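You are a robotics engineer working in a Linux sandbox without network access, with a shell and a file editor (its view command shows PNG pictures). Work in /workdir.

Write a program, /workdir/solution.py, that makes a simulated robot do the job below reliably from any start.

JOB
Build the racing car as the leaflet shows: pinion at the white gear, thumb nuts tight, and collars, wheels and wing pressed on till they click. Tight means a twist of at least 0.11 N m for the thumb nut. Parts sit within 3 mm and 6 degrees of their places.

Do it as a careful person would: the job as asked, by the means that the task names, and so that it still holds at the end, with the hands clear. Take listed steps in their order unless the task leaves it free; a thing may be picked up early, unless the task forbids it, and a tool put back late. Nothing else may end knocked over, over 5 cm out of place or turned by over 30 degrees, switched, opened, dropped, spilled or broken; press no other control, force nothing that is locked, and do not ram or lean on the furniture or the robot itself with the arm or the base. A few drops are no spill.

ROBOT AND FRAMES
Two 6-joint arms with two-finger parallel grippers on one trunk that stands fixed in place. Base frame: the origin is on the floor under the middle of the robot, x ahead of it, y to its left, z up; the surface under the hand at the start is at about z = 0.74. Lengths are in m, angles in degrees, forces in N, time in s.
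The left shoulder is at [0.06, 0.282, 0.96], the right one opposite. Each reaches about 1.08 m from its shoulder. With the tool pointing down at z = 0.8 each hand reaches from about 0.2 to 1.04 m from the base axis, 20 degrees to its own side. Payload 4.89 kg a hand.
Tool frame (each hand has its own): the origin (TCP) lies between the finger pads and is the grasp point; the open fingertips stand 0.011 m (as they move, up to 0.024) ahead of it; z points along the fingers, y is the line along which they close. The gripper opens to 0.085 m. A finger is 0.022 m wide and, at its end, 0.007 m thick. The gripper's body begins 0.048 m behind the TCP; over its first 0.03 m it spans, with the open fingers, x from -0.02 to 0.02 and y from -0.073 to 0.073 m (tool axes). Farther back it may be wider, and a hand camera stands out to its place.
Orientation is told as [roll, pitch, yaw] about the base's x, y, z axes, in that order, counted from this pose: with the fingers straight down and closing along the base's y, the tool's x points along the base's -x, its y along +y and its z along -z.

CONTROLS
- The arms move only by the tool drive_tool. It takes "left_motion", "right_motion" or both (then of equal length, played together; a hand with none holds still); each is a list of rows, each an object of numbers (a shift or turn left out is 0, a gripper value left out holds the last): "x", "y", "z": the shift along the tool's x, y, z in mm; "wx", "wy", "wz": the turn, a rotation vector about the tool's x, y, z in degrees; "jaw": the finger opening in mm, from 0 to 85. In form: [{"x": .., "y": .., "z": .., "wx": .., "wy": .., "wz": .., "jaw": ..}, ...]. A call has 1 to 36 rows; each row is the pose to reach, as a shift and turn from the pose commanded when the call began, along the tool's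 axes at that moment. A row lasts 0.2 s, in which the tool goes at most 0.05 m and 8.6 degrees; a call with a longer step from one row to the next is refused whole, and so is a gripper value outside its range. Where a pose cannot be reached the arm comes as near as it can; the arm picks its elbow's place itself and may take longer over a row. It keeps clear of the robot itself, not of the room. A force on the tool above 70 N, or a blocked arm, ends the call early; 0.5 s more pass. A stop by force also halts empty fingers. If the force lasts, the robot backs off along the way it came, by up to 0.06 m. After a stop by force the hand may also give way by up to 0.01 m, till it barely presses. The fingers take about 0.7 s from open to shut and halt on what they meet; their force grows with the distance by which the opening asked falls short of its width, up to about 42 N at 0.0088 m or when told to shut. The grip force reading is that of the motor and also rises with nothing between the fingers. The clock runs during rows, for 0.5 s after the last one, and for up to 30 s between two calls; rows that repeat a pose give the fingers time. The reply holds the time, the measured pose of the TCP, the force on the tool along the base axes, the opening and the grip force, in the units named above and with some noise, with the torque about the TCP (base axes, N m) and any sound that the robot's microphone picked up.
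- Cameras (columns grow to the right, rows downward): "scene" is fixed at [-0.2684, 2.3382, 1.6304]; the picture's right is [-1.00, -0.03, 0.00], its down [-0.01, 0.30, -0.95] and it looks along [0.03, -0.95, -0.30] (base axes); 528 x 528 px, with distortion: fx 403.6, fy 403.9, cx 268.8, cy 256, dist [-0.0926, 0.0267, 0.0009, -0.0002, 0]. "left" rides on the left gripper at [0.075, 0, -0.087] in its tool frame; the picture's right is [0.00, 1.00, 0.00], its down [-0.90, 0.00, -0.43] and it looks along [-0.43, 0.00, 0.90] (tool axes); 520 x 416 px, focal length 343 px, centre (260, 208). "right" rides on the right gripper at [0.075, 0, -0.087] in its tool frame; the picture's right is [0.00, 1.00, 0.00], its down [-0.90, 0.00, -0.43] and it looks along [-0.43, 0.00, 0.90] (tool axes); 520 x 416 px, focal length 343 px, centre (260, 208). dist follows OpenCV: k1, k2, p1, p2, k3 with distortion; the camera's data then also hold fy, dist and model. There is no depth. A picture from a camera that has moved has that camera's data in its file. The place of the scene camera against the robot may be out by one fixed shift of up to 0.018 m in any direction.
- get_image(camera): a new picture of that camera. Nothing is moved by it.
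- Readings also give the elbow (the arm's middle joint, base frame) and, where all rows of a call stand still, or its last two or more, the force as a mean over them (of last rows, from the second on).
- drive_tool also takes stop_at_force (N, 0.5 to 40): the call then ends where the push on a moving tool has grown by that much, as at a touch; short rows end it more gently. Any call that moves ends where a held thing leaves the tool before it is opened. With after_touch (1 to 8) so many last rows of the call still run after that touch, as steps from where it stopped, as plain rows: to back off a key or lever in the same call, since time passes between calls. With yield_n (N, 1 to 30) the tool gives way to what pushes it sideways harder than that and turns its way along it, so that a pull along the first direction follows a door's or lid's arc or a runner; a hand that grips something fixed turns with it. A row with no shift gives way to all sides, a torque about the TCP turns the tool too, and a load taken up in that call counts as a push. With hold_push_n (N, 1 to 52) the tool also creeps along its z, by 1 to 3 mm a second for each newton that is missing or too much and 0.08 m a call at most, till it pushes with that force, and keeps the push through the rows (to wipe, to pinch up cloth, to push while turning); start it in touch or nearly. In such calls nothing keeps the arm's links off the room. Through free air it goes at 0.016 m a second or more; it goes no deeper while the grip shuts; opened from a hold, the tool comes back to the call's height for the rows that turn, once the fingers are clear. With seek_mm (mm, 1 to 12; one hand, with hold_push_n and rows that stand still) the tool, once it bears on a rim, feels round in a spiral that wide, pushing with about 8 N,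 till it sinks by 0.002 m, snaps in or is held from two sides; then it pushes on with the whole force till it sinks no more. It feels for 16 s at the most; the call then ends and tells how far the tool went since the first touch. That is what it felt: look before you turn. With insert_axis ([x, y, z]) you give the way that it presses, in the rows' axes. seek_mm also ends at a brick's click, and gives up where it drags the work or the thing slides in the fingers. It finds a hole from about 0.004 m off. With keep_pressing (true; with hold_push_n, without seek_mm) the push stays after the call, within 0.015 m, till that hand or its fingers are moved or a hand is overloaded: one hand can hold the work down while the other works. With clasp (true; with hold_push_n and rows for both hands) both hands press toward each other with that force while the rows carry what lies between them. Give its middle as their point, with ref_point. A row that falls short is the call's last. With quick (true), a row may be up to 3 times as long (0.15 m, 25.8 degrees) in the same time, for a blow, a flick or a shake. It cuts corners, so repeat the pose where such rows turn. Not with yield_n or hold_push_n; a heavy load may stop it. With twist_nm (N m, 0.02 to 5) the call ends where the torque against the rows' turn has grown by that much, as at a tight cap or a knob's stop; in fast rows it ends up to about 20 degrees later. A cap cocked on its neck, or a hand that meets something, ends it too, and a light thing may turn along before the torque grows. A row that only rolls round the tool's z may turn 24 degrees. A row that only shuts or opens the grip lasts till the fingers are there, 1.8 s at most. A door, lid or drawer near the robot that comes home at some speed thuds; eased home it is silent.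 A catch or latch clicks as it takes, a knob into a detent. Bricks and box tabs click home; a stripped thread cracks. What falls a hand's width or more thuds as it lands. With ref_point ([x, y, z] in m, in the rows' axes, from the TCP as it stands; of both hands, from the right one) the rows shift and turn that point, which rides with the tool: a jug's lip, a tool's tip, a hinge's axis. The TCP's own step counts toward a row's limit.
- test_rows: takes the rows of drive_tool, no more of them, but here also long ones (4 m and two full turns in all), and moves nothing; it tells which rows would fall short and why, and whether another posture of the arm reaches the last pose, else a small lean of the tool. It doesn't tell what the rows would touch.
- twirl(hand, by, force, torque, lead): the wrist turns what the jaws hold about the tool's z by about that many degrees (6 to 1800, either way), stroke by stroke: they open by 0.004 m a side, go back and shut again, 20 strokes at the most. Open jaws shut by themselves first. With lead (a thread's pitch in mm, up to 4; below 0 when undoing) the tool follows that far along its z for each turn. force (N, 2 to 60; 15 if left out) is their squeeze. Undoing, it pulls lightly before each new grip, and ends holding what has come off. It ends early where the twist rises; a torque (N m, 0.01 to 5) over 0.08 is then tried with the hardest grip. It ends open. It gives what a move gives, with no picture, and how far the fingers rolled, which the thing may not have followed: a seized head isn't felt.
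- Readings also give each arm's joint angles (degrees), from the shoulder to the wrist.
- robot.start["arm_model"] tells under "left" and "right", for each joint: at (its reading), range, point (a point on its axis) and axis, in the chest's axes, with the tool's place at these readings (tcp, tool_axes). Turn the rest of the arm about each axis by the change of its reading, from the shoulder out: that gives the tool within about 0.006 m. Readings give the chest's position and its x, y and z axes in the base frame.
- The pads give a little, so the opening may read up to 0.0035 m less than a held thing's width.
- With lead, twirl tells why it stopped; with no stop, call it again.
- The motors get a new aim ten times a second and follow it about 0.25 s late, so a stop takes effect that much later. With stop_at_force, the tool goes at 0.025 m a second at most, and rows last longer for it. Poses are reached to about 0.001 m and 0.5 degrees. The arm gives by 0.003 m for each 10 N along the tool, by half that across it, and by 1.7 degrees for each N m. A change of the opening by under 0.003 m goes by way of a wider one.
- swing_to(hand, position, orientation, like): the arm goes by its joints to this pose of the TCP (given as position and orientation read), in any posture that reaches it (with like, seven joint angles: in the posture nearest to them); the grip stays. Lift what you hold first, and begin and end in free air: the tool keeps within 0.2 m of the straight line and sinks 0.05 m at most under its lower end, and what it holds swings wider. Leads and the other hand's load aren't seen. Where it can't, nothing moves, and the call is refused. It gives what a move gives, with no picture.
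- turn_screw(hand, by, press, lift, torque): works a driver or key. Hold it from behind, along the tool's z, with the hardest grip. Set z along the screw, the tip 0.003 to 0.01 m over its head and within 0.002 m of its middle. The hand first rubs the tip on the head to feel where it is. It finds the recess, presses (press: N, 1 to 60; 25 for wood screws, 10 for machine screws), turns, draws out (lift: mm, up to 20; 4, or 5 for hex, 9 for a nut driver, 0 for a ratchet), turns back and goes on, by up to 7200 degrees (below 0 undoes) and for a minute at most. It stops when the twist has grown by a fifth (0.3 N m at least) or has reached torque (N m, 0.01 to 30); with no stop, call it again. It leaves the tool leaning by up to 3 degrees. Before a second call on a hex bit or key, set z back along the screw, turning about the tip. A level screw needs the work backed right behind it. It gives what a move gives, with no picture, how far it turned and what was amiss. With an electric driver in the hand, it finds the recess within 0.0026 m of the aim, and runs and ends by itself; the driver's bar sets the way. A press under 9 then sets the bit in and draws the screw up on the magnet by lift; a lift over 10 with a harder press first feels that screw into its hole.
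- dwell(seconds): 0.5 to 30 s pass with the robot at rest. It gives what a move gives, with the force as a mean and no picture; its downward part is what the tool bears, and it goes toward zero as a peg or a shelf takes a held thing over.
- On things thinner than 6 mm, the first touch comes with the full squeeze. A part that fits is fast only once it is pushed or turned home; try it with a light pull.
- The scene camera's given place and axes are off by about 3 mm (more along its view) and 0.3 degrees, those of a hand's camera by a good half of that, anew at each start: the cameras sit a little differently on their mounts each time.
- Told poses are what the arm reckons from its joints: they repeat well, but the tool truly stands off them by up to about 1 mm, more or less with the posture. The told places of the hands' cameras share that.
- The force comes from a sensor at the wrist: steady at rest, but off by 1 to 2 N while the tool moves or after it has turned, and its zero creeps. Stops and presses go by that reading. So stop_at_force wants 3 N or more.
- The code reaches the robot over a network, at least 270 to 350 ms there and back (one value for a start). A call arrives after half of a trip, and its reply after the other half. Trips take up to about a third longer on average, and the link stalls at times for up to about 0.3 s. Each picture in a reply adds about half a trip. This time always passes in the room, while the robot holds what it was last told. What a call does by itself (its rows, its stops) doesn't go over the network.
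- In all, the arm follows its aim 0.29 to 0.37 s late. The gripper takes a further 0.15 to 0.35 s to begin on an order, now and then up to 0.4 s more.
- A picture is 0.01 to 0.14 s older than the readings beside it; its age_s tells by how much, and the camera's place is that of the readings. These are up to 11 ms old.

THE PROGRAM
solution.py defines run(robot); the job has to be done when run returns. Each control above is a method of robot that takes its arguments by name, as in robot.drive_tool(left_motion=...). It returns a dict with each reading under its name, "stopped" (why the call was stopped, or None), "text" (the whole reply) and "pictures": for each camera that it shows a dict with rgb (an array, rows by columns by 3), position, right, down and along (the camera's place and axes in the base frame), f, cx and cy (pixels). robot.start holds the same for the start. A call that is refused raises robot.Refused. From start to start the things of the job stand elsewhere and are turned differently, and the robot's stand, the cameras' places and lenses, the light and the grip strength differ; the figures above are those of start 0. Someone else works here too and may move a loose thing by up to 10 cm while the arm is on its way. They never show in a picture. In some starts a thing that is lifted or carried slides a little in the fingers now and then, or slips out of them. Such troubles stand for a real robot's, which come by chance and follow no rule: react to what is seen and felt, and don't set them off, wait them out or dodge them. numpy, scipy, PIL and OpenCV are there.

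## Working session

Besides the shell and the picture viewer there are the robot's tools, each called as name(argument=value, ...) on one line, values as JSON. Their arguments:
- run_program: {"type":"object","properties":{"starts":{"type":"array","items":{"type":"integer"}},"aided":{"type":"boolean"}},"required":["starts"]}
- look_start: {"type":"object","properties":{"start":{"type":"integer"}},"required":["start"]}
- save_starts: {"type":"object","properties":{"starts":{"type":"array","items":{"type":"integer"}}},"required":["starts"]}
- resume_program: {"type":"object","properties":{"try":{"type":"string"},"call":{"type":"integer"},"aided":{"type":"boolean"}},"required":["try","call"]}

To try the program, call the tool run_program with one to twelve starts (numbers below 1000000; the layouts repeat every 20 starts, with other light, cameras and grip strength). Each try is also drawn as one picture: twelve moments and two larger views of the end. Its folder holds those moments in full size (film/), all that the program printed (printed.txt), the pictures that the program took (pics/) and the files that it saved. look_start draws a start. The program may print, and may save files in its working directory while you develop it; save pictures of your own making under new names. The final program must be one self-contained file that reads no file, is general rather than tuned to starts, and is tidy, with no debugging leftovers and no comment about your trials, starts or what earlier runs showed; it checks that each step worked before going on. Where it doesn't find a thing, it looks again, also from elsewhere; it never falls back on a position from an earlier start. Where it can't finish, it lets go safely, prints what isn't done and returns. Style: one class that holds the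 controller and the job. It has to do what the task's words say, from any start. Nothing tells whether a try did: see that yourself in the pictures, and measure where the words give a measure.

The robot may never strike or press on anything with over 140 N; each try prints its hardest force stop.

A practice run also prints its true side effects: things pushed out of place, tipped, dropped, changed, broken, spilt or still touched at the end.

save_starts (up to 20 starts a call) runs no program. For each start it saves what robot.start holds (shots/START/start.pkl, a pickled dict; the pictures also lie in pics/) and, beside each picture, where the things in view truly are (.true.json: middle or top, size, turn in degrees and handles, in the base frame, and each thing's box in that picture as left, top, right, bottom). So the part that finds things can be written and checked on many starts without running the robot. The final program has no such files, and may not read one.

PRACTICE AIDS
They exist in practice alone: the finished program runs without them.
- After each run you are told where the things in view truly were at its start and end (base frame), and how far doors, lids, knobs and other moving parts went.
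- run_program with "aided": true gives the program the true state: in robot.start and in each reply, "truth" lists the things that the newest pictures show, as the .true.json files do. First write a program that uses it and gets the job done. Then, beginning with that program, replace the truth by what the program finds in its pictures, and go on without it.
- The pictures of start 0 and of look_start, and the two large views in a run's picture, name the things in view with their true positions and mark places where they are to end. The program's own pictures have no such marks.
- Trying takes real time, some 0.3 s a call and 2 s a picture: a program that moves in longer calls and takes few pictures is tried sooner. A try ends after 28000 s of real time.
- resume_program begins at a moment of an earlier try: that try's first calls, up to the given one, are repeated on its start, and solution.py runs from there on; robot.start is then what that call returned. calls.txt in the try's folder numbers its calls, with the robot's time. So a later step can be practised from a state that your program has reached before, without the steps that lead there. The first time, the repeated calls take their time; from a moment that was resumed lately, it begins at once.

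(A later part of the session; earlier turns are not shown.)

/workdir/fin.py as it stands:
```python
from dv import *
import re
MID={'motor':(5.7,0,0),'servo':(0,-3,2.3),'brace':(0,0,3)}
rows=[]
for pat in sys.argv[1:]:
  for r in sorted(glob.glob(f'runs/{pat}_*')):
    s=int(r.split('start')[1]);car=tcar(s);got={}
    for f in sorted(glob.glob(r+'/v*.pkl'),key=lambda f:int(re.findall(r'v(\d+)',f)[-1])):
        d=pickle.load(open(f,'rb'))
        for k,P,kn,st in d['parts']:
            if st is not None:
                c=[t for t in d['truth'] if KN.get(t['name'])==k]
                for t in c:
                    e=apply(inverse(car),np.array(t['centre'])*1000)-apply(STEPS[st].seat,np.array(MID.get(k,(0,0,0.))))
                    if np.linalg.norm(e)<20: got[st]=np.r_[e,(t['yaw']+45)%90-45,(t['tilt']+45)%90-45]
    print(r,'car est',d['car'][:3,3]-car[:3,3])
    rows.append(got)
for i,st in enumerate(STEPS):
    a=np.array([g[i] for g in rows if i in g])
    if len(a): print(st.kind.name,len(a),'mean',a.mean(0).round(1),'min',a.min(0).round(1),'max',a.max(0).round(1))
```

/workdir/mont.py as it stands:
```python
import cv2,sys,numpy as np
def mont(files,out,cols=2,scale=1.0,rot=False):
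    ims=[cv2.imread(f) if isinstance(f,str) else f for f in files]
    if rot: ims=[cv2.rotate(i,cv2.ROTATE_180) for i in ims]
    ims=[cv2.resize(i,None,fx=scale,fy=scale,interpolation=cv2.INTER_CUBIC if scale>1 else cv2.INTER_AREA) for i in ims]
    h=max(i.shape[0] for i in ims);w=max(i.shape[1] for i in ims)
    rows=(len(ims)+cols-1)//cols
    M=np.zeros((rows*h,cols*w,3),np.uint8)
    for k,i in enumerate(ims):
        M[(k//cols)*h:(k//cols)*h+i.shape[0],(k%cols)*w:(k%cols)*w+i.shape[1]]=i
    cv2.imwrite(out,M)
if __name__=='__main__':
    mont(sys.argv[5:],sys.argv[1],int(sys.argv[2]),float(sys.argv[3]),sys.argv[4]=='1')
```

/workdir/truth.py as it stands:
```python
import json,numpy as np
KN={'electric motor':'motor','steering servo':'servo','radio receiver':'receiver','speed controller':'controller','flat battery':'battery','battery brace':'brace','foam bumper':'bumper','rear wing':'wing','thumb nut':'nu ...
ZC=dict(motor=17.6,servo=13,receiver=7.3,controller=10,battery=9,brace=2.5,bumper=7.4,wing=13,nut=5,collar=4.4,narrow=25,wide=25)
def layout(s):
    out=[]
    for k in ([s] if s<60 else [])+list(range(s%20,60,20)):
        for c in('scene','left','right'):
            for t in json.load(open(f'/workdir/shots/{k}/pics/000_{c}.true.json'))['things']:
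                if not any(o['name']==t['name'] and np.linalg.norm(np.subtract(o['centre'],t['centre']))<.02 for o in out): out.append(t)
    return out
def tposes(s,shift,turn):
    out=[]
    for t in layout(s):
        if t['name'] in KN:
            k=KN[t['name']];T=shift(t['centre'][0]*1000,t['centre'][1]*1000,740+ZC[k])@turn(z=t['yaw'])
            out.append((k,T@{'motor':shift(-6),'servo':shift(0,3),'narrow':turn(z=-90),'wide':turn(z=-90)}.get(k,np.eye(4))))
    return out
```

```bash
cd /workdir; cat src/e_job.py
```

```text
# ---------------------------------------------------------------- the job

STATIONS = [(720, 300, 1080, -15), (640, 280, 1060, 0), (440, 330, 1060, 0), (480, 90, 1060, 0)]
PUSHES = 14
ATTEMPTS = 12


class CarBuilder:
    """Drives the two arms through the leaflet's steps."""

    def __init__(self, robot):
        self.robot = robot
        self.state = robot.start
        self.cameras = {}
        self.overview = []
        self.car = None
        self.fixtures = []
        self.chocks = []
        self.parts = []
        self.grip = None
        self.clicked = False

    # ---- readings and moves

    def tool(self, hand):
        pose = shift(*np.multiply(self.state[hand + "_position"], 1000))
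        pose[:3, :3] = Rotation.from_euler("xyz", self.state[hand + "_orientation"], degrees=True).as_matrix()
        return pose @ DOWN

    def jaw(self, hand):
        return self.state[hand + "_gripper_width"] * 1000

    def holding(self):
        return bool(self.grip) and abs(self.jaw(self.grip.hand) - self.grip.width) < 4

    def things(self, without=None):
        """All that is known to stand on the bench, as (shape, pose) pairs; the chassis comes first."""
        return self.fixtures + [(part.kind.shape, part.pose) for part in self.parts
                                if part.known and part is not without]

    def call(self, control, **arguments):
        try:
            self.state = getattr(self.robot, control)(**arguments)
        except self.robot.Refused as refusal:
            self.state = {**self.state, "stopped": str(refusal), "heard": None}
        heard = str(self.state.get("heard"))
        if "snap" in heard or "pop" in heard:
            self.clicked = heard.rfind("snap") > heard.rfind("pop")

    def drive(self, hand, poses, jaw=None, **options):
        """Moves the tool through the poses; tells whether it got there without a stop."""
        for start in range(0, len(poses), 36):
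            moves = inverse(self.tool(hand)) @ np.array(poses[start:start + 36])
            rows = [dict(zip(("x", "y", "z", "wx", "wy", "wz"), map(float, (*move[:3, 3], *rotation_vector(move)))),
                         **({} if jaw is None else {"jaw": float(jaw)})) for move in moves]
            self.call("drive_tool", **{hand + "_motion": rows}, **options)
            if self.state["stopped"]:
                return False
        return True

    def line(self, hand, goal, step=5, jaw=None, force=10):
        """A straight move that ends at a touch."""
        return self.drive(hand, between(self.tool(hand), goal, step, 5) + [goal], jaw, stop_at_force=force)

    def set_jaw(self, hand, jaw):
        self.drive(hand, [self.tool(hand)] * 2, jaw)

    def travel(self, hand, goal):
        """Goes to the goal over everything on the bench; an empty hand opens on its way."""
        if self.holding() and self.grip.hand == hand:
            loads, step, jaw = loads_of(self.grip), 24, None
        else:
            loads, step, jaw = [(gripper_shape(OPEN), np.eye(4))], 42, OPEN
        return self.drive(hand, plan_route(hand, self.tool(hand), goal, loads, self.things(), step), jaw)

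    def park(self, hand):
        goal = shift(380, 470 * SIDES[hand], 1040) @ DOWN
        if gap(self.tool(hand), goal)[0] > 20:
            self.travel(hand, goal)

    def standoff(self, hand, tool):
        """The pose behind a grip from which the open hand sees the part."""
        for back in (65, 85, 110, 140):
            pose = within_reach(hand, tool @ shift(z=-back))
            if finger_room(pose, (OPEN, OPEN), self.things()) > 3:
                break
        return pose

    def withdraw(self, hand, jaw):
        """Opens the fingers so far and draws them back."""
        self.grip = None
        self.set_jaw(hand, jaw)
        tool = self.tool(hand)
        for force in (10, 20):
            if self.line(hand, tool @ shift(z=-25), force=force):
                break
        self.drive(hand, between(self.tool(hand), self.standoff(hand, tool), 15, 5))

    # ---- looking

    def photo(self, hand):
        return self.robot.get_image(camera=hand)["pictures"][hand]

    def look(self, hand):
        mount, white = self.cameras[hand]
        return make_view(self.photo(hand), self.tool(hand), mount, self.jaw(hand), white)

    def look_from(self, hand, tool):
        self.park(HANDS[hand == "left"])
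        self.travel(hand, tool)
        return self.look(hand)

    def look_around(self, part, place, reach, views=()):
        """The views given, and two more, each from a new side, of a place where the part may be."""
        views = list(views)
        for _ in range(2):
            stance = plan_look(place, reach, self.things(part), [view.pose[:3, 3] for view in views])
            if stance:
                views.append(self.look_from(*stance))
        return views

    def survey(self, offset=0):
        """Pictures the whole bench with both hands; the first time, it also calibrates their cameras."""
        self.overview = []
        for hand in HANDS:
            shots = [] if hand in self.cameras else [(self.robot.start["pictures"][hand], self.tool(hand))]
            for x, y, z, pitch in STATIONS:
                self.travel(hand, shift(x, (y + offset) * SIDES[hand], z) @ turn(y=pitch) @ DOWN)
                shots.append((self.photo(hand), self.tool(hand)))
            if hand not in self.cameras:
                pictures = [picture for picture, _ in shots]
                self.cameras[hand] = find_mount(pictures[1:]), bench_white(pictures)
            mount, white = self.cameras[hand]
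            self.overview += [make_view(picture, tool, mount, OPEN, white) for picture, tool in shots]
            self.park(hand)

    def take_stock(self):
        """Finds the chassis, and as many of the parts as the first pictures show."""
        for offset in (0, -70, 70):
            self.survey(offset)
            score, car = find_car(self.overview)
            if score > 0.2:
                break
        else:
            return False
        self.car, self.fixtures = car, [(shape, car) for shape in (CHASSIS, STAND, LEAFLETS)]
        self.parts = [SimpleNamespace(kind=step.kind, pose=None, known=False, views=[], step=None) for step in STEPS]
        for _, rivals in itertools.groupby(KINDS.values(), lambda kind: kind.keys):
            found = [(score, pose, kind) for kind in rivals
                     for score, pose in find_parts(self.overview, kind, kind.rests[:1], self.things(), self.near_car)]
            for _, pose, kind in sorted(found, key=first, reverse=True):
                missing = [part for part in self.parts if part.kind is kind and not part.known]
                if missing and not any(overlap(kind.shape, pose, *thing) for thing in self.things()):
                    self.locate(missing[0], pose, self.overview)
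        self.chocks = [(CHOCK, part.pose) for part in self.parts if part.known and part.kind.is_wheel]
        return True

    def near_car(self, place):
        return abs(apply(inverse(self.car), place)[0]) < 450

    def search(self, part):
        """Looks for a part where it was last, then all over the bench, and then on and under the car."""
        last, views = (self.car if part.pose is None else part.pose)[:3, 3], []

        def wanted(place):
            return self.near_car(place) or np.linalg.norm(place - last) < 160

        sides = [apply(self.car, np.array([60 * side, -40, -20])) for side in (-1, 1)]
        for place in (last, None, *sides, None):
            if place is None:
                for hand in HANDS:
                    self.park(hand)
                self.survey(-70 if len(views) < 5 else 70)
                views += self.overview
                found = find_parts(views, part.kind, part.kind.rests, self.things(), wanted)
            else:
                place, close = np.r_[place[:2], PLATE_Z + 10], []
                for _ in range(2):
                    close = self.look_around(part, place, 250, close)
                found = (find_parts(close, part.kind, part.kind.rests, self.things(), wanted)
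                         + [(0.85 * score, pose) for score, pose in find_askew(close, part.kind, place, self.things())])
                views += close
            if found:
                found = [(score, righted(part.kind, pose)) for score, pose in found]
                self.locate(part, max(found, key=lambda pair: pair[0] * (1.15 if pair[1][2, 2] > 0.7 else 1))[1], views)
                return True
        return False

    def refine(self, part, view):
        """Takes a loose part's pose from a close view, helped by earlier ones; tells whether it is still there."""
        shape, place, others = part.kind.shape, part.pose[:3, 3], self.things(part)
        found = poses_near([view], view, shape, [(shift(*-place[:2]) @ part.pose, 360)], place, others)
        score, pose = max(found, key=first)
        views = [view]
        if gap(pose, part.pose)[0] < 9:
            views += part.views
            best = views if visible_edges(view, shape, pose, others)[2] < 0.75 else [view]
            poses = [fit(best, shape, start, (2, 2, 0, 0, 0, 4), others) for start in (pose, part.pose)]
            if verdict([view], shape, poses[1], others) > 0.85 * score:
                poses.sort(key=lambda pose: -verdict(views, shape, pose, others))
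            pose = poses[0]
        part.known = score > part.kind.least
        if part.known:
            self.locate(part, pose, views)
        return part.known

    def locate(self, part, pose, views):
        """Notes where a loose part lies, and the views that show it there."""
        if part.kind.is_wheel:
            pose = facing_right(views, part.kind.shape, pose, part.pose if part.known else pose, self.things(part))
        part.pose, part.known, part.views = pose, True, views

    def sits(self, step, part, views):
        """Whether the views show the part at its seat."""
        shape, others = part.kind.shape, self.things(part)
        car = fit(views, CHASSIS, self.car, (1.5, 1.5, 0.7, 0.1, 0.1, 0.3), self.things()[3:])
        pose = fit(views, shape, car @ step.seat, (2, 2, 1, 3, 3, 3), others, reach=5)
        off, angle = gap(pose, car @ step.seat)
        return verdict(views, shape, pose, others) > 0.7 * part.kind.least and off < 3 and angle < 5

    # ---- handling

    def spare_poses(self, part, rest):
        """Poses on free spots of the bench in which to put a part down."""
        place = part.pose[:3, 3]
        spots = [place]
        for spot in free_spots(self.overview, (place + self.car[:3, 3]) / 2, part.kind.shape.radius + 15,
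                               self.things() + self.chocks):
            if self.near_car(spot) and all(np.linalg.norm(spot - other) > 90 for other in spots):
                spots.append(spot)
            if len(spots) > 2:
                break
        return [shift(*spot[:2]) @ turn(z=yaw) @ rest for spot in spots[1:] for yaw in range(0, 360, 45)]

    def plan(self, step, part, present):
        """A grip that takes the part to the step's seat, or else to a spot where it lies better."""
        kind, grip = part.kind, None
        others = self.things(part) + [chock for chock in self.chocks if gap(chock[1], part.pose)[0] > 15]
        if step:
            steepest = 2 if step.fastening == "screw" else STEEPEST
            grip = plan_grip(kind, part.pose, [self.car @ step.seat], others, steepest, present=present)
        for rest, _ in kind.rests[kind.is_wheel:]:
            if not grip and rest[2, 2] > min(part.pose[2, 2] + 0.5, 0.9):
                goals = self.spare_poses(part, rest)
                grip = goals and plan_grip(kind, part.pose, goals, others, relay=True, present=present)
        return grip

    def aim(self, step, part):
        """Brings a hand over the part and looks till the grip suits what is seen; gives that grip, or None."""
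        present, eyes = None, []
        for _ in range(4):
            grip = self.plan(step, part, present)
            if grip and present and present[0] == grip.hand and gap(present[1], grip.tool)[1] < 25:
                return grip
            if grip:
                present = grip.hand, self.standoff(grip.hand, grip.tool)
            else:
                present = None if eyes else plan_look(part.pose[:3, 3], 200, self.things(part), eyes)
            if not present:
                break
            view = self.look_from(*present)
            eyes.append(view.pose[:3, 3])
            if not self.refine(part, view):
                break
        return None

    def make_room(self, part):
        """Moves the nearest loose part away from one that can't be got at."""
        near = [(gap(other.pose, part.pose)[0], other) for other in self.parts
                if other.known and not other.step and other is not part]
        length, neighbour = min(near, key=first, default=(np.inf, None))
        if length > 110:
            part.known = False
            return
        grip = self.aim(None, neighbour)
        if grip and self.pick(neighbour, grip):
            self.set_down(neighbour)

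    def pick(self, part, grip):
        """Takes the part and draws it out from under whatever overhangs it."""
        hand = grip.hand
        self.set_jaw(hand, grip.opening)
        self.drive(hand, glide(hand, [self.tool(hand), self.standoff(hand, grip.tool), grip.tool @ shift(z=-45)], 15))
        if self.line(hand, grip.tool, force=8):
            error = inverse(self.tool(hand)) @ grip.tool
            grip.in_hand = shift(error[0, 3], 0, error[2, 3]) @ turn(y=rotation_vector(error)[1]) @ grip.in_hand
            self.grip = grip
            self.set_jaw(hand, 0)
        if not self.holding():
            self.withdraw(hand, grip.opening)
            return False
        part.known = False
        if not self.drive(hand, grip.way_out, stop_at_force=14):
            self.let_go(part)
            return False
        return True

    def let_go(self, part):
        """Notes where the part is left, or where it was when it slipped, and draws the hand back."""
        grip = self.grip
        part.pose, part.known, part.views = self.tool(grip.hand) @ grip.in_hand, self.holding(), []
        self.withdraw(grip.hand, grip.width + 5)

    def set_down(self, part):
        """Puts the held part on a free spot."""
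        grip, hand, others = self.grip, self.grip.hand, self.things() + self.chocks

        def trouble(pose):
            tool = pose @ inverse(grip.in_hand)
            return effort(hand, tool) - finger_room(tool, (grip.width, grip.width + 5), others)

        if self.holding():
            goals = [grip.goal] if grip.relay else self.spare_poses(part, part.kind.rests[part.kind.is_wheel][0])
            goal = min(goals or [part.pose], key=trouble)
            tool = goal @ inverse(grip.in_hand)
            if self.travel(hand, shift(z=25) @ tool) and self.line(hand, shift(z=5) @ tool, force=8):
                self.line(hand, shift(z=-9) @ tool, 1, force=4)
        self.let_go(part)
        if part.known:
            part.pose = goal

    def push_home(self, step, seated):
        """Feeds the held part along its way, towards this tool pose; tells whether it went on."""
        hand, way = self.grip.hand, self.car[:3, :3] @ step.way

        def at(short):
            return shift(*(-short * way)) @ seated

        def shortfall():
            return (seated - self.tool(hand))[:3, 3] @ way

        self.clicked = False
        depths = [step.entry + 2.5]
        while depths[-1] > (0.3 if step.fastening == "click" else -2):
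            depths.append(depths[-1] - (2 if 5 < depths[-1] < step.entry - 7 else 0.8))
        if not self.line(hand, at(depths[0]), force=8):
            return False
        self.drive(hand, [at(short) for short in depths], stop_at_force=8 if step.kind.is_wheel else 4)
        if not self.holding() or (shortfall() > max(step.entry - 2.7, 2.2) and not self.clicked):
            return False
        if step.fastening == "click":
            for short in (-0.8, -1.6, -2.4, -3.4):
                if self.holding() and not self.clicked:
                    self.line(hand, at(short), 0.8, force=12)
            return self.clicked
        if not step.fastening and shortfall() > 2.2:
            self.line(hand, at(-2), 1, force=10)
        return self.holding() and (step.fastening == "screw" or shortfall() < 2.2)

    def tighten(self, seated):
        """Runs the thumb nut down its stud; tells whether it came tight on the brace, and else takes it off."""
        hand, rolled = self.grip.hand, 0
        stud, top = (seated @ self.grip.in_hand)[:2, 3], self.tool(hand)[2, 3]
        for by in (240, 900, 900, 900, 900, 900):
            self.call("twirl", hand=hand, by=by, torque=TIGHT_NM, lead=PITCH)
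            rolled += self.state.get("fingers rolled", 0)
            height = max(top - PITCH * rolled / 360, seated[2, 3] + 1)
            if "torque asked" in str(self.state["stopped"]):
                if height < seated[2, 3] + 3:
                    return True
                break
            centred = shift(*(np.r_[stud, height] - self.tool(hand)[:3, 3])) @ self.tool(hand)
            if gap(self.tool(hand), centred)[0] > 0.9:
                self.line(hand, shift(z=5) @ centred)
                self.line(hand, centred, force=6)
        for _ in range(4):
            if not self.holding():
                self.call("twirl", hand=hand, by=-900, torque=2 * TIGHT_NM, lead=-PITCH)
        return False

    def mount(self, step, part, fussy):
        """Carries the held part to the car, fits it there and lets go; tells whether it went on.

        If fussy, it isn't tried with a part that has slid far in the fingers.
        """
        grip, hand, taken = self.grip, self.grip.hand, self.grip.in_hand
        way = self.car[:3, :3] @ step.way
        back = shift(*(-(step.entry + 8) * way))
        if not self.travel(hand, shift(z=10) @ back @ self.car @ step.seat @ inverse(taken)):
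            return False
        views, misses = [], []
        for _ in range(PUSHES):
            tool = self.tool(hand)
            views.append(self.look(hand))
            grip.in_hand = find_in_hand(views[-1], grip.shape, tool, grip.in_hand)
            if fussy and max(gap(grip.in_hand, taken)) > 4.5:
                break
            hiding = [(grip.shape, tool @ grip.in_hand)] + self.things()[3:]
            seat = fit(views[-3:], CHASSIS, self.car, (1.5, 1.5, 0.5, 0.1, 0.1, 0.3), hiding, reach=4) @ step.seat
            across = np.array([tool[:3, 1], np.cross(way, tool[:3, 1])])
            nudge = next_try([across @ (miss - seat[:3, 3]) for miss in misses]) @ across
            seated = shift(*nudge) @ seat @ inverse(grip.in_hand)
            if not (misses or self.line(hand, back @ seated, force=8)):
                break
            if self.push_home(step, seated) and (step.fastening != "screw" or self.tighten(seated)):
                self.withdraw(hand, max(self.jaw(hand), grip.width + 5))
                part.pose, part.known = self.car @ step.seat, True
                return True
            misses.append((self.tool(hand) @ grip.in_hand)[:3, 3])
            if not (self.holding() and self.line(hand, back @ seated, force=20)):
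                break
        return False

    def inspect(self, step, part, views):
        """Whether the part sits right, by these views or else by some more from close by."""
        part.known = (self.sits(step, part, views)
                      or self.sits(step, part, self.look_around(part, part.pose[:3, 3], 200)))
        part.step = step if part.known else None
        return part.known

    def complete(self, step):
        """Does one step of the leaflet, starting it again after whatever goes wrong."""
        seat = self.car @ step.seat
        for attempt in range(ATTEMPTS):
            part = min((part for part in self.parts if part.kind is step.kind and not part.step),
                       key=lambda part: gap(part.pose, seat)[0] if part.known else 0)
            if not (part.known or self.search(part)):
                return False
            if not step.fastening and gap(part.pose, seat)[0] < 2 and self.sits(step, part, part.views):
                part.step = step
                return True
            grip = self.aim(step, part)
            if part.known and not grip:
                self.make_room(part)
            if not (grip and self.pick(part, grip)):
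                continue
            if not grip.relay and self.mount(step, part, attempt < ATTEMPTS / 2):
                if self.inspect(step, part, [self.look(grip.hand)]):
                    return True
            elif self.grip:
                self.set_down(part)
        return False

    def build(self):
        if not self.take_stock():
            print("Not done: the chassis was not found.")
            return
        for step in STEPS:
            if not self.complete(step):
                break
        for hand in HANDS:
            self.park(hand)
        missing = [part.kind.name for part in self.parts if not part.step]
        print("Not fitted: " + ", ".join(missing) if missing else "The car is built.")


def run(robot):
    CarBuilder(robot).build()
```

```bash
cd /workdir; cat dev_base.py; cat mk.sh st.sh; for s in 127 131 132; do echo == $s; ls runs/014_start$s | grep -v '^v[0-9]'; tail -5 runs/014_start$s/printed.txt; tail -4 runs/014_start$s/log.txt | cut -c1-300; tail -3 runs/014_start$s/calls.txt | cut -c1-200; done
```

```text
import pickle, time, traceback
np.set_printoptions(suppress=True, precision=1, linewidth=250, legacy='1.25')
KN={'electric motor':'motor','steering servo':'servo','radio receiver':'receiver','speed controller':'controller','flat battery':'battery','battery brace':'brace','foam bumper':'bumper','rear wing':'wing','thumb nut':'nut','post collar':'collar','narrow foam wheel':'narrow','wide foam wheel':'wide'}
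def six(T): return np.r_[T[:3,3],rotation_vector(T)].round(1)
LOG=open('log.txt','w')
def log(*a): print(*a,file=LOG,flush=True)
def spy(name,show):
    f=globals()[name]
    def g(*a,**k):
        r=f(*a,**k);s=show(r,*a,**k)
        if s: log('  ',name,s)
        return r
    globals()[name]=g
spy('find_askew',lambda r,v,k,p,o:str([(round(float(s),2),six(P).round().tolist()) for s,P in sorted(r,key=first,reverse=True)[:2]]))
spy('find_in_hand',lambda r,v,sh,T,ih:f'{(r-ih)[:3,3]} {rotation_vector(r@inverse(ih))} {agreement(v,sh,T@r)[0]:.2f}')
class Dev(CarBuilder):
    n=0;truth=None;events=()
    def call(self, control, **a):
        super().call(control, **a); self.n+=1
        h=a.get('hand') or ('left' if 'left_motion' in a else 'right'); l=self.state
        std=('position','orientation','contact_force','moment','gripper_width','grip_force','joint angles','elbow')
        ex={k:(v[:150] if isinstance(v,str) else v) for k,v in l.items() if k not in('pictures','truth','text','time_s','chest position','chest axes','arm_model') and not any(k==x+'_'+b for x in HANDS for b in std) and 'joints allow' not in k and 'mean force' not in k and v is not None}
        if 'as much as was asked' in ex.get('stopped',''): ex['stopped']='touch '+ex['stopped'][11:17]
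        if 'left the tool' in ex.get('stopped',''): self.note('DROP')
        o={k:v for k,v in a.items() if 'motion' not in k and k!='hand'}
        log(f"     #{self.n} t={l['time_s']} {control[:5]} {h[0]} {len(a.get(h+'_motion',[]))} {list(o.values()) or ''} p={self.loc(self.tool(h))} F={np.array(l[h+'_contact_force'])} w={self.jaw(h):.1f} {ex or ''}")
    def loc(self,T): return T[:3,3] if self.car is None else apply(inverse(self.car),T[:3,3])
    def note(self,s): self.events+=(s,);log('  !!',s)
    def photo(self, hand):
        r=self.robot.get_image(camera=hand); self.n+=1; self.truth=r.get('truth')
        pc=r['pictures'][hand]
        pickle.dump(dict(pic=pc,hand=hand,tool=self.tool(hand),jaw=self.jaw(hand),cameras=self.cameras,car=self.car,truth=self.truth,in_hand=self.grip and self.grip.in_hand,
                         chocks=[c[1] for c in self.chocks],parts=[(p.kind.name,p.pose,p.known,p.step and [s is p.step for s in STEPS].index(True)) for p in self.parts]),open(f'v{self.n:03d}.pkl','wb'))
        log(f'     #{self.n} photo {hand}')
        return pc
    def tell(self,part,pose=None):
        pose=part.pose if pose is None else pose
        c=[t for t in self.truth or [] if KN.get(t['name'])==part.kind.name]
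        if not c or pose is None: return ''
        t=min(c,key=lambda t:np.linalg.norm(np.array(t['centre'])*1000-pose[:3,3]))
        mid=apply(pose,np.array({'motor':(5.7,0,0),'servo':(0,-3,2.3),'brace':(0,0,3)}.get(part.kind.name,(0,0,0.))))
        return f"true-est {np.array(t['centre'])*1000-mid} yaw {t['yaw']}/{heading(pose[:3,0]):.1f} tilt {t['tilt']}"
    def take_stock(self):
        r=super().take_stock();log('car',self.car[:3,3],heading(self.car[:3,0]),[(p.kind.name,p.known and self.loc(p.pose)[:2].round().tolist()) for p in self.parts]);return r
    def complete(self,step):
        log('==',step.kind.name);self.events=();r=super().complete(step)
        if self.events or not r: print(step.kind.name,'ok' if r else 'FAILED',' '.join(k+(str(n) if n>1 else '') for k,n in ((k,len(list(g))) for k,g in itertools.groupby(self.events))))
        return r
    def search(self,part,*a):
        r=super().search(part,*a);self.note('search' if r else 'search-failed');log('   found',r and six(inverse(self.car)@part.pose),self.tell(part));return r
    def refine(self,part,view):
        old=part.pose;r=super().refine(part,view)
        log('   refine',r,six(inverse(old)@part.pose),f'{verdict([view],part.kind.shape,part.pose,self.things(part)):.2f}',self.tell(part))
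        if not r: self.note('gone')
        return r
    def pick(self,part,g):
        log('   grip',g.hand,f'cost {g.cost:.1f} w {g.width} slant {slant(g.tool):.0f} relay {g.relay} cam {inverse(g.in_hand)[:3,0]}',g.in_hand[:3,3])
        if g.relay: self.note('relay')
        r=super().pick(part,g)
        if not r: self.note('pick-failed')
        return r
    def push_home(self,step,seated,*a):
        p=SimpleNamespace(kind=step.kind);g=self.grip
        log('   push at',(seated@g.in_hand-self.car@step.seat)[:3,3]@self.car[:3,:3],self.tell(p,self.tool(g.hand)@g.in_hand))
        r=super().push_home(step,seated,*a);log('   pushed',r,'off',(self.tool(g.hand)-seated)[:3,3]@self.car[:3,:3])
        if not r: self.note('jam')
        return r
    def set_down(self,part):
        if self.holding() and not self.grip.relay: self.note('regrip')
        super().set_down(part)
    def tighten(self,seated):
        r=super().tighten(seated);log('   tight',r,(self.tool(self.grip.hand)-seated)[:3,3])
        if not r: self.note('not-tight')
        return r
    def sits(self,step,part,views):
        r=super().sits(step,part,views)
        shape, others = part.kind.shape, self.things(part)
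        car = fit(views, CHASSIS, self.car, (1.5, 1.5, 0.7, 0.1, 0.1, 0.3), self.things()[3:])
        pose = fit(views, shape, car @ step.seat, (2, 2, 1, 3, 3, 3), others, reach=5)
        log('   sits',r,six(inverse(car@step.seat)@pose),f'{verdict(views,shape,pose,others):.2f}',self.tell(part))
        if not r: self.note('not-seated')
        return r
def run(robot):
    try: Dev(robot).build()
    except Exception: print(traceback.format_exc()[-900:])
    log('cpu',time.process_time())
#!/bin/sh
cd /workdir; cat src/[a-y]_*.py "$@" > solution.py; python -m py_compile solution.py
#!/bin/sh
# st.sh run step-name occurrence [all]
awk -v n="$2" -v k="$3" '/^==/{f=0} $0=="== "n{c++; if(c==k)f=1} f' /workdir/runs/$1/log.txt | sed "s/, 'stopped in row.*//" | if [ -z "$4" ]; then grep -v '^     #'; else cat; fi | cut -c1-200
== 127
calls.txt
film
film.png
log.txt
pics
printed.txt
solution.py
servo ok regrip
     #205 photo left
     #206 t=798.7 drive l 13  p=[-458.8 -347.5  274.3] F=[ 4.2 -0.7  2.5] w=85.2 
     #207 t=802.5 drive r 14  p=[203.1 -35.9 152.4] F=[ 0.3 -0.6 -2.6] w=85.2 
     #208 photo right
206 798.7 s drive_tool
207 802.5 s drive_tool
208 802.8 s get_image
== 131
calls.txt
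film
film.png
log.txt
pics
printed.txt
solution.py
controller ok DROP search
     #122 t=300.5 drive r 11  p=[291.7  -5.7 151.9] F=[-1.1 -1.1  0.5] w=85.2 
     #123 photo right
     #124 t=304.3 drive r 11  p=[208.4 151.1 236.2] F=[ 0.7 -0.6 -1.5] w=85.2 
     #125 photo right
123 300.9 s get_image
124 304.3 s drive_tool
125 304.6 s get_image
== 132
calls.txt
film
film.png
log.txt
pics
printed.txt
solution.py
     #54 photo left
     #55 t=126.1 drive l 16  p=[-457.8 -345.3  273.8] F=[-0.5 -1.9  0.2] w=85.1 
     #56 t=129.2 drive r 11  p=[ 198.5 -137.2  150.5] F=[ 0.8 -0.5 -0.5] w=85.1 
     #57 photo right
55 126.1 s drive_tool
56 129.2 s drive_tool
57 129.5 s get_image
```

```bash
cd /workdir; for s in 127 131 132; do echo == $s; tail -22 runs/014_start$s/log.txt | cut -c1-220;  ls -la --time-style=full-iso runs/014_start$s | tail -3; done; free -m; ulimit -a | head -20; cat /sys/fs/cgroup/memory.max /sys/fs/cgroup/memory.events 2>/dev/null
```

```text
== 127
     #191 t=760.2 drive l 4 [8] p=[   0.6 -122.2   77. ] F=[-0.4 -1.1  0.3] w=28.1 
   push at [ 0.5 -0.3  0. ] true-est [ 1.   0.6 10.6] yaw 90.0/-90.2 tilt 0
     #192 t=761.7 drive l 3 [8] p=[  -0.6 -122.4   71.5] F=[-0.5  0.2 -0.4] w=28.1 
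     #193 t=769.7 drive l 35 [4] p=[   1.2 -122.2   29.9] F=[0.2 0.6 3.3] w=28.1 
   pushed True off [ 0.9  0.1 -1.2]
     #194 t=771.2 drive l 2  p=[   1.  -122.3   28.8] F=[-0.1  0.5 -0.2] w=32.8 
     #195 t=773.4 drive l 6 [10] p=[   0.8 -122.4   53.5] F=[ 0.9 -0.6 -0.4] w=32.8 
     #196 t=774.9 drive l 3  p=[   1.6 -122.3   94.3] F=[ 0.2  0.  -0.3] w=32.8 
     #197 photo left
   sits True [ 1.   0.4  0.2  0.5 -0.3  0.3] 0.48 true-est [-0.2 -1.3  0.5] yaw 90.0/-90.1 tilt 0
== collar
     #198 t=779.4 drive l 14  p=[-458.  -349.1  271.9] F=[ 3.9 -0.5  2.7] w=85.2 
     #199 t=783.2 drive r 13  p=[ 92.9 -53.6 234.1] F=[ 0.  -0.2 -1.1] w=85.2 
     #200 photo right
     #201 t=787.3 drive r 13  p=[ 482.  -343.9  272.2] F=[0.3 0.3 1. ] w=85.2 
     #202 t=790.9 drive l 13  p=[-94.3 -52.8 235.9] F=[ 1.2 -0.1  0.9] w=85.2 
     #203 photo left
     #204 t=794.5 drive l 10  p=[   0.2 -162.   200.9] F=[ 4.1 -1.6  3.7] w=85.2 
     #205 photo left
     #206 t=798.7 drive l 13  p=[-458.8 -347.5  274.3] F=[ 4.2 -0.7  2.5] w=85.2 
     #207 t=802.5 drive r 14  p=[203.1 -35.9 152.4] F=[ 0.3 -0.6 -2.6] w=85.2 
     #208 photo right
-rw-r--r--  1 agent agent  655122 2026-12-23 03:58:11.495947471 +0000 v203.pkl
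-rw-r--r--  1 agent agent  655122 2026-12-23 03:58:14.385606158 +0000 v205.pkl
-rw-r--r--  1 agent agent  655115 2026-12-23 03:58:20.258117928 +0000 v208.pkl
== 131
   refine True [-0.3 -0.3  0.   0.  -0.  -0.4] 0.81 true-est [-0.2 -0.8 -0. ] yaw -110.0/70.6 tilt 0
   grip right cost 5.9 w 47 slant 0 relay False cam [-1.  0. -0.] [-33.    0.   19.8]
     #108 t=265.0 drive r 2  p=[128.9  83.3  65.2] F=[ 0.4 -0.6 -2.4] w=61.2 
     #109 t=266.6 drive r 3  p=[128.6  83.4  46.2] F=[ 0.3 -0.5 -2.3] w=61.2 
     #110 t=269.8 drive r 11 [8] p=[128.4  83.    0.6] F=[0.6 0.7 0.8] w=61.2 
     #111 t=272.5 drive r 2  p=[128.4  83.1   0.7] F=[-0.3 -0.2  1.5] w=46.8 
  !! DROP
     #112 t=276.3 drive r 10 [14] p=[144.9  87.3  32.8] F=[-0.1  0.4  0.3] w=0.0 {'stopped': 'stopped in row 10 (right hand): the held thing left the tool; the commanded pose is now the measured one', 'stopped in row 10 
     #113 t=278.3 drive r 2  p=[144.9  87.3  32.7] F=[-0.4  0.5 -0.2] w=52.3 
     #114 t=280.5 drive r 6 [10] p=[145.1  87.1  57.2] F=[ 0.4 -0.1 -0.5] w=52.3 
     #115 t=282.1 drive r 3  p=[144.9  87.7  98.2] F=[ 0.9  0.  -0.8] w=52.3 
  !! pick-failed
     #116 t=284.9 drive r 9  p=[150.7  -3.1 235.2] F=[0.3 0.5 1.4] w=85.2 
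     #117 photo right
     #118 t=288.7 drive r 11  p=[ 428.8 -295.8  270.4] F=[0.3 1.2 1.9] w=85.2 
     #119 t=292.8 drive l 15  p=[-18.8 -60.  151.7] F=[1.1 2.9 0.5] w=85.2 
     #120 photo left
     #121 t=297.3 drive l 15  p=[-511.5 -292.4  271.7] F=[ 0.4 -0.4 -0.3] w=85.2 
     #122 t=300.5 drive r 11  p=[291.7  -5.7 151.9] F=[-1.1 -1.1  0.5] w=85.2 
     #123 photo right
     #124 t=304.3 drive r 11  p=[208.4 151.1 236.2] F=[ 0.7 -0.6 -1.5] w=85.2 
     #125 photo right
-rw-r--r--  1 agent agent  655282 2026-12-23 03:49:58.896189666 +0000 v120.pkl
-rw-r--r--  1 agent agent  655269 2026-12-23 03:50:05.201898976 +0000 v123.pkl
-rw-r--r--  1 agent agent  655288 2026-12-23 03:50:08.779001935 +0000 v125.pkl
== 132
   grip right cost 5.0 w 32.0 slant 0 relay False cam [-0. -1. -0.] [ 0.   0.  20.1]
     #38 t=92.2 drive r 2  p=[262.7 -89.1  66.5] F=[-0.9  0.   0.5] w=46.4 
     #39 t=93.7 drive r 3  p=[262.6 -88.8  46.6] F=[-0.7  0.   0.3] w=46.4 
     #40 t=96.6 drive r 10 [8] p=[263.6 -88.4   2.5] F=[0.  0.2 0.2] w=46.1 
     #41 t=98.3 drive r 2  p=[263.6 -88.3   2.7] F=[0.2 0.1 0.4] w=32.0 
     #42 t=100.4 drive r 6 [14] p=[262.4 -89.2  23.5] F=[-0.3  0.  -0.5] w=0.0 
     #43 t=102.9 drive r 8  p=[ 20.2 -23.9  53.2] F=[ 0.3 -0.4 -0.7] w=85.1 
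     #44 photo right
   find_in_hand [9.8 0.1 7.1] [  0.  -24.4  -0. ] 0.25
     #45 t=105.4 drive r 2  p=[ 20.4 -23.9  53.2] F=[ 0.5 -0.5 -0.4] w=37.1 
     #46 t=107.5 drive r 6 [10] p=[ 20.3 -23.8  77.9] F=[ 0.   0.3 -0.5] w=37.1 
     #47 t=109.1 drive r 3  p=[ 20.6 -24.2 118.2] F=[ 0.1  0.3 -0.4] w=37.1 
     #48 t=111.0 drive r 5  p=[  56.3 -135.6  235.5] F=[ 1.3  0.5 -0.6] w=85.1 
     #49 photo right
     #50 t=114.9 drive r 13  p=[ 480.  -344.9  273.1] F=[ 0.2  0.6 -0.1] w=85.1 
     #51 t=118.0 drive l 11  p=[-113.  -191.7  151.4] F=[-0.9 -0.9  0.9] w=85.1 
     #52 photo left
     #53 t=121.6 drive l 11  p=[-86.5 -16.2 234.9] F=[ 0.  -0.1 -0.6] w=85.1 
     #54 photo left
     #55 t=126.1 drive l 16  p=[-457.8 -345.3  273.8] F=[-0.5 -1.9  0.2] w=85.1 
     #56 t=129.2 drive r 11  p=[ 198.5 -137.2  150.5] F=[ 0.8 -0.5 -0.5] w=85.1 
     #57 photo right
-rw-r--r--  1 agent agent  655266 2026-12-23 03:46:32.868689194 +0000 v052.pkl
-rw-r--r--  1 agent agent  655269 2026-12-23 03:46:36.060508398 +0000 v054.pkl
-rw-r--r--  1 agent agent  655272 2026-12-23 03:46:42.000534816 +0000 v057.pkl
               total        used        free      shared  buff/cache   available
Mem:            3984         359        3194          13         655        3625
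Swap:              0           0           0
real-time non-blocking time  (microseconds, -R) unlimited
core file size              (blocks, -c) 0
data seg size               (kbytes, -d) unlimited
scheduling priority                 (-e) 0
file size                   (blocks, -f) unlimited
pending signals                     (-i) 15873
max locked memory           (kbytes, -l) 8192
max memory size             (kbytes, -m) unlimited
open files                          (-n) 20000
pipe size                (512 bytes, -p) 8
POSIX message queues         (bytes, -q) 819200
real-time priority                  (-r) 0
stack size                  (kbytes, -s) 8192
cpu time                   (seconds, -t) unlimited
max user processes                  (-u) 15873
virtual memory              (kbytes, -v) unlimited
file locks                          (-x) unlimited
```

```bash
cd /workdir; cat dv.py; cat jam.py; python jam.py 014; python fin.py 014
```

```text
import os
os.environ.setdefault('OMP_NUM_THREADS','1');os.environ.setdefault('OPENBLAS_NUM_THREADS','1')
import glob,pickle,time,sys
for f in sorted(glob.glob('/workdir/src/[a-y]_*.py')): exec(compile(open(f).read(),f,'exec'))
cv2.setNumThreads(1)
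from mont import mont
from truth import KN,ZC,layout
np.set_printoptions(suppress=True,precision=2,linewidth=160)
CARS=[(726,-40),(676,-90),(626,10),(626,-40),(776,-90),(726,10),(726,110),(726,10),(726,-40),(626,-90),(626,-40),(676,-40),(726,10),(626,60),(626,-40),(726,60),(626,-90),(626,60),(676,-40),(676,60)]
def tcar(s): return shift(*CARS[s%20],PLATE_Z)@turn(z=-90)
def dtool(d,h):
    T=np.eye(4);T[:3,:3]=Rotation.from_euler('xyz',d[h+'_orientation'],degrees=True).as_matrix()@np.diag([-1.,1,-1]);T[:3,3]=np.array(d[h+'_position'])*1000;return T
def rundir(s): return f'/workdir/runs/00{7 if s<10 else 8}_start{s}'
def tpose(t):
    k=KN[t['name']];T=shift(t['centre'][0]*1000,t['centre'][1]*1000,740+ZC[k])@turn(z=t['yaw'])
    return k,T@{'motor':shift(-6),'servo':shift(0,3),'narrow':turn(z=-90),'wide':turn(z=-90)}.get(k,np.eye(4))
def tparts(s):
    out=layout(s%20)
    for f in glob.glob(rundir(s%20)+'/p_s0*.pkl'):
        for t in pickle.load(open(f,'rb'))['truth']:
            if not any(o['name']==t['name'] and np.linalg.norm(np.subtract(o['centre'],t['centre']))<.02 for o in out): out.append(t)
    return [tpose(t) for t in out if t['name'] in KN]
def survey_views(s):
    r=rundir(s);st=pickle.load(open(r+'/start.pkl','rb'));views=[]
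    for h in HANDS:
        ps=[(d['pic'],d['rd']) for d in (pickle.load(open(f'{r}/p_s{k}{h}.pkl','rb')) for k in range(3))]+[(st['pictures'][h],st)]
        white=bench_white([p for p,_ in ps]);mount=find_mount([p for p,_ in ps[:3]])
        for p,rd in ps:
            v=make_view(p,dtool(rd,h),mount,85,white);v.rgb=p['rgb'];views.append(v)
    return views
def overlay(v,things,sc=1,others=(),cropto=None,pad=15,gamma=.75,mask=False):
    rgb=getattr(v,'rgb',None)
    if rgb is None: rgb=np.clip(v.tone*170,0,255).astype(np.uint8)
    im=(255*(rgb[:,:,::-1]/255.)**gamma).astype(np.uint8)
    if mask: im[v.free==0,2]=120
    im=cv2.resize(im,None,fx=sc,fy=sc,interpolation=cv2.INTER_CUBIC)
    for sh,T in things:
        i,o,_=visible_edges(v,sh,T,[x for x in list(things)+list(others) if x[1] is not T])
        if not len(i): continue
        off,w,_=match_edges(v,sh,T,i,2);uv=project(v,apply(T,sh.edge[i]))[0]
        for p,oo,ww in zip((uv+.5)*sc-.5,off,w):
            cv2.circle(im,tuple((p*16).astype(int)),10,(0,255,0) if abs(oo)<.8 and ww>.3 else (0,0,255) if ww>.3 else (255,255,0),-1,cv2.LINE_AA,4)
    if cropto is not None:
        uv=project(v,apply(cropto[1],cropto[0].corners))[0];c=(uv.min(0)+uv.max(0))/2*sc;w=int(min(400,np.ptp(uv,axis=0).max()+2*pad)*sc)
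        im=cv2.resize(cv2.getRectSubPix(im,(w,w),(float(np.clip(c[0],0,519*sc)),float(np.clip(c[1],0,415*sc)))),(320,320),interpolation=cv2.INTER_AREA)
    return im
def loadv(f):
    d=pickle.load(open(f,'rb'));mount,white=d['cameras'][d['hand']]
    v=make_view(d['pic'],d['tool'],mount,d['jaw'],white);v.rgb=d['pic']['rgb'];v.d=d
    return v
LEAFLET=LEAFLETS
def thingsof(d,skip=None):
    return [(s,d['car']) for s in (CHASSIS,STAND,LEAFLETS)]+[(SHAPES[k],P) for k,P,kn,st in d['parts'] if kn and k!=skip]
def photos(r,after,n=99):
    import re
    t=open(r+'/log.txt').read();return [f'{r}/v{int(x):03d}.pkl' for x in re.findall(r'#(\d+) photo',t[t.index(after):])][:n]
import re
def builder(r,n):
    r='/workdir/runs/'+r;v=loadv(f'{r}/v{n:03d}.pkl');d=v.d;b=CarBuilder(SimpleNamespace(start={}));b.car=d['car'];b.cameras=d['cameras']
    b.fixtures=[(s,b.car) for s in (CHASSIS,STAND,LEAFLETS)];b.chocks=[(CHOCK,P) for P in d['chocks']]
    b.parts=[SimpleNamespace(kind=KINDS[k],pose=P,known=kn,views=[],step=None if st is None else STEPS[st]) for k,P,kn,st in d['parts']]
    for f in sorted(glob.glob(r+'/v*.pkl'))[:8]:
        e=pickle.load(open(f,'rb'));m,w=d['cameras'][e['hand']];b.overview.append(make_view(e['pic'],e['tool'],m,e['jaw'],w))
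    return b,v
def steplog(r,name,k=0):
    t=open(f'/workdir/runs/{r}/log.txt').read();return [x for x in t.split('== ') if x.startswith(name)][k]
def refine_n(r,name,k=0):
    t=steplog(r,name,k);return [int(x) for x in re.findall(r'#(\d+) photo \w+\n   refine',t[t.index('found'):])]
def search_views(r,name,k=0):
    t=steplog(r,name,k);ns=[int(x) for x in re.findall(r'#(\d+) photo',t[:t.index('find_askew')])][-4:]
    return [loadv(f'/workdir/runs/{r}/v{n:03d}.pkl') for n in ns],ns[0]
import re,glob,sys,numpy as np,collections
np.set_printoptions(suppress=True,precision=1,linewidth=200)
def arr(s): return np.array(s.split(),float)
S=collections.defaultdict(list);P=collections.defaultdict(list)
for pat in sys.argv[1:]:
  for f in sorted(glob.glob(f'runs/{pat}_*/log.txt')):
    i=-1
    for l in open(f):
        if l.startswith('=='): i+=1;k=(i,l.split()[1]);n=0
        if l.startswith('   pushed'):
            n+=1
            if 'True' in l: P[k].append(n);n=0
        m=re.match(r'   sits (\w+) \[(.*?)\] ([\d.]+)',l)
        if m: S[k].append(np.r_[arr(m[2]),float(m[3])])
for k in sorted(S):
    a=np.array(S[k]);print(k[1],'tries',''.join('%x'%min(n,15) for n in P[k]),'off',a[:,:6].mean(0),'sd',a[:,:6].std(0),'score %.2f-%.2f'%(a[:,6].min(),a[:,6].max()))
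motor tries 111111211111 off [0.3 0.1 0.5 0.1 0.1 0. ] sd [0.4 0.4 0.2 0.1 0.4 0.4] score 0.43-0.66
controller tries 11114111111 off [-0.  -0.1 -0.1  0.   0.1  0. ] sd [0.2 0.3 0.2 0.4 0.5 0.2] score 0.39-0.53
receiver tries f1f11111121 off [ 0.1  0.2 -0.1  0.2 -0.2 -0. ] sd [0.4 0.3 0.2 0.3 1.1 0.2] score 0.42-0.73
servo tries 11111111111 off [-0.   0.2  0.2  1.   0.1 -0.2] sd [0.2 0.4 0.1 0.8 0.5 0.4] score 0.17-0.39
battery tries 1111111111 off [ 0.1  0.1  0.1  0.1  0.2 -0.1] sd [0.3 0.3 0.4 0.2 0.4 0.2] score 0.75-0.86
brace tries 1111111111 off [-0.3  0.1 -0.   0.8 -0.2 -0. ] sd [0.3 0.3 0.1 0.8 0.4 0.2] score 0.60-0.75
nut tries 11e1811121 off [-0.2  0.3  0.2 -0.5  0.3  0. ] sd [0.2 0.5 0.1 0.9 0.6 0. ] score 0.46-0.65
nut tries 1111f11111 off [-0.2  0.1  0.2 -0.2  0.6 -0. ] sd [0.2 0.4 0.1 0.3 0.5 0.1] score 0.42-0.71
bumper tries 1211111212 off [ 0.2  0.3  0.4  0.1 -0.2  0. ] sd [0.4 0.2 0.2 0.2 0.2 0.3] score 0.48-0.68
collar tries 111111111 off [-0.   0.1  0.1  0.4  0.1  0. ] sd [0.3 0.2 0.1 0.4 0.6 0.1] score 0.54-0.62
collar tries 111111111 off [-0.   0.   0.1  0.   0.1  0. ] sd [0.1 0.1 0.1 0.5 0.3 0.1] score 0.54-0.67
narrow tries 111111111 off [-1.2 -0.   0.  -0.   0.5 -0.3] sd [0.6 0.3 0.5 0.  0.2 0.2] score 0.72-0.82
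narrow tries 111111111 off [-0.9 -0.   0.2 -0.   0.4  0.3] sd [0.8 0.4 0.4 0.1 0.2 0.3] score 0.78-0.86
wide tries 111111111 off [-1.3  0.2  0.2  0.   0.3  0.4] sd [0.5 0.2 0.4 0.1 0.1 0.2] score 0.67-0.75
wide tries 111111111 off [-0.3  0.1  0.5 -0.   0.2 -0.1] sd [0.4 0.1 0.4 0.1 0.1 0.1] score 0.77-0.89
wing tries f2216116b off [-0.   1.   0.3 -1.5 -0.   0. ] sd [0.4 0.2 0.3 0.2 0.3 0.2] score 0.51-0.68
runs/014_start123 car est [-0.66 -0.31 -0.07]
runs/014_start124 car est [-0.25 -0.18 -0.12]
runs/014_start125 car est [ 0.21 -1.01 -0.09]
runs/014_start127 car est [ 0.18  0.05 -0.64]
runs/014_start128 car est [0.28 0.51 0.24]
runs/014_start129 car est [-0.34 -0.4   0.33]
runs/014_start130 car est [-0.8   0.65  0.05]
runs/014_start131 car est [-1.34  0.19  0.27]
runs/014_start132 car est [-0.77  0.69  0.64]
runs/014_start133 car est [-0.35  0.44  0.01]
runs/014_start138 car est [-0.47 -0.8  -0.55]
runs/014_start139 car est [-0.2  -0.18 -0.47]
motor 12 mean [-0.5 -0.2  0.1  0.1 -3.8] min [ -1.7  -1.    0.1   0.  -45. ] max [0.3 0.  0.1 1.  0. ]
controller 11 mean [ 0.2 -0.7  0.3  0.1  0. ] min [-0.3 -1.   0.3  0.   0. ] max [0.7 0.  0.3 1.  0. ]
receiver 11 mean [ 0.2 -0.4 -0.   0.1  0. ] min [-0.2 -1.  -0.   0.   0. ] max [ 0.8  0.  -0.   1.   0. ]
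servo 11 mean [ 0.4 -0.2 -0.   0.1  0. ] min [-0. -1. -0.  0.  0.] max [ 1.  0. -0.  1.  0.]
battery 10 mean [ 0.2 -0.6  0.3  0.   0. ] min [-1.  -1.   0.3 -1.   0. ] max [1.  0.  0.3 1.  0. ]
brace 10 mean [ 0.  -0.3  0.8 -0.1  0. ] min [-1.  -1.   0.8 -1.   0. ] max [1.  0.  0.8 0.  0. ]
nut 10 mean [-0.1 -0.7  1.3 -4.3  0. ] min [ -1.   -1.    1.3 -42.    0. ] max [ 0.   1.   1.3 30.   0. ]
nut 10 mean [-0.1 -0.4  1.3 -9.3  0. ] min [ -1.   -1.    1.3 -37.    0. ] max [ 0.   0.   1.3 39.   0. ]
bumper 10 mean [ 0.5 -0.2 -0.1 -0.1  0. ] min [-0.  -1.  -0.1 -1.   0. ] max [ 1.   0.  -0.1  0.   0. ]
collar 9 mean [  0.6   0.    0.3 -11.7   0. ] min [ -0.   -1.    0.3 -45.    0. ] max [ 1.   1.   0.3 37.   0. ]
collar 9 mean [ 0.8  0.   0.3 -2.7  0. ] min [ -0.    0.    0.3 -45.    0. ] max [ 2.   0.   0.3 38.   0. ]
narrow 9 mean [-0.1 -0.7  0.3  0.   0. ] min [-0.5 -1.   0.3  0.   0. ] max [0.5 1.  0.3 0.  0. ]
narrow 9 mean [ 0.5 -0.3  0.3  0.   0. ] min [ 0.5 -1.   0.3  0.   0. ] max [0.5 0.  0.3 0.  0. ]
wide 9 mean [ 0.1 -1.   0.3  0.   0. ] min [ 0.  -1.   0.3  0.   0. ] max [ 1.  -1.   0.3  0.   0. ]
wide 9 mean [ 0.9 -1.   0.3  0.   0. ] min [ 0.  -1.   0.3  0.   0. ] max [ 1.  -1.   0.3  0.   0. ]
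```

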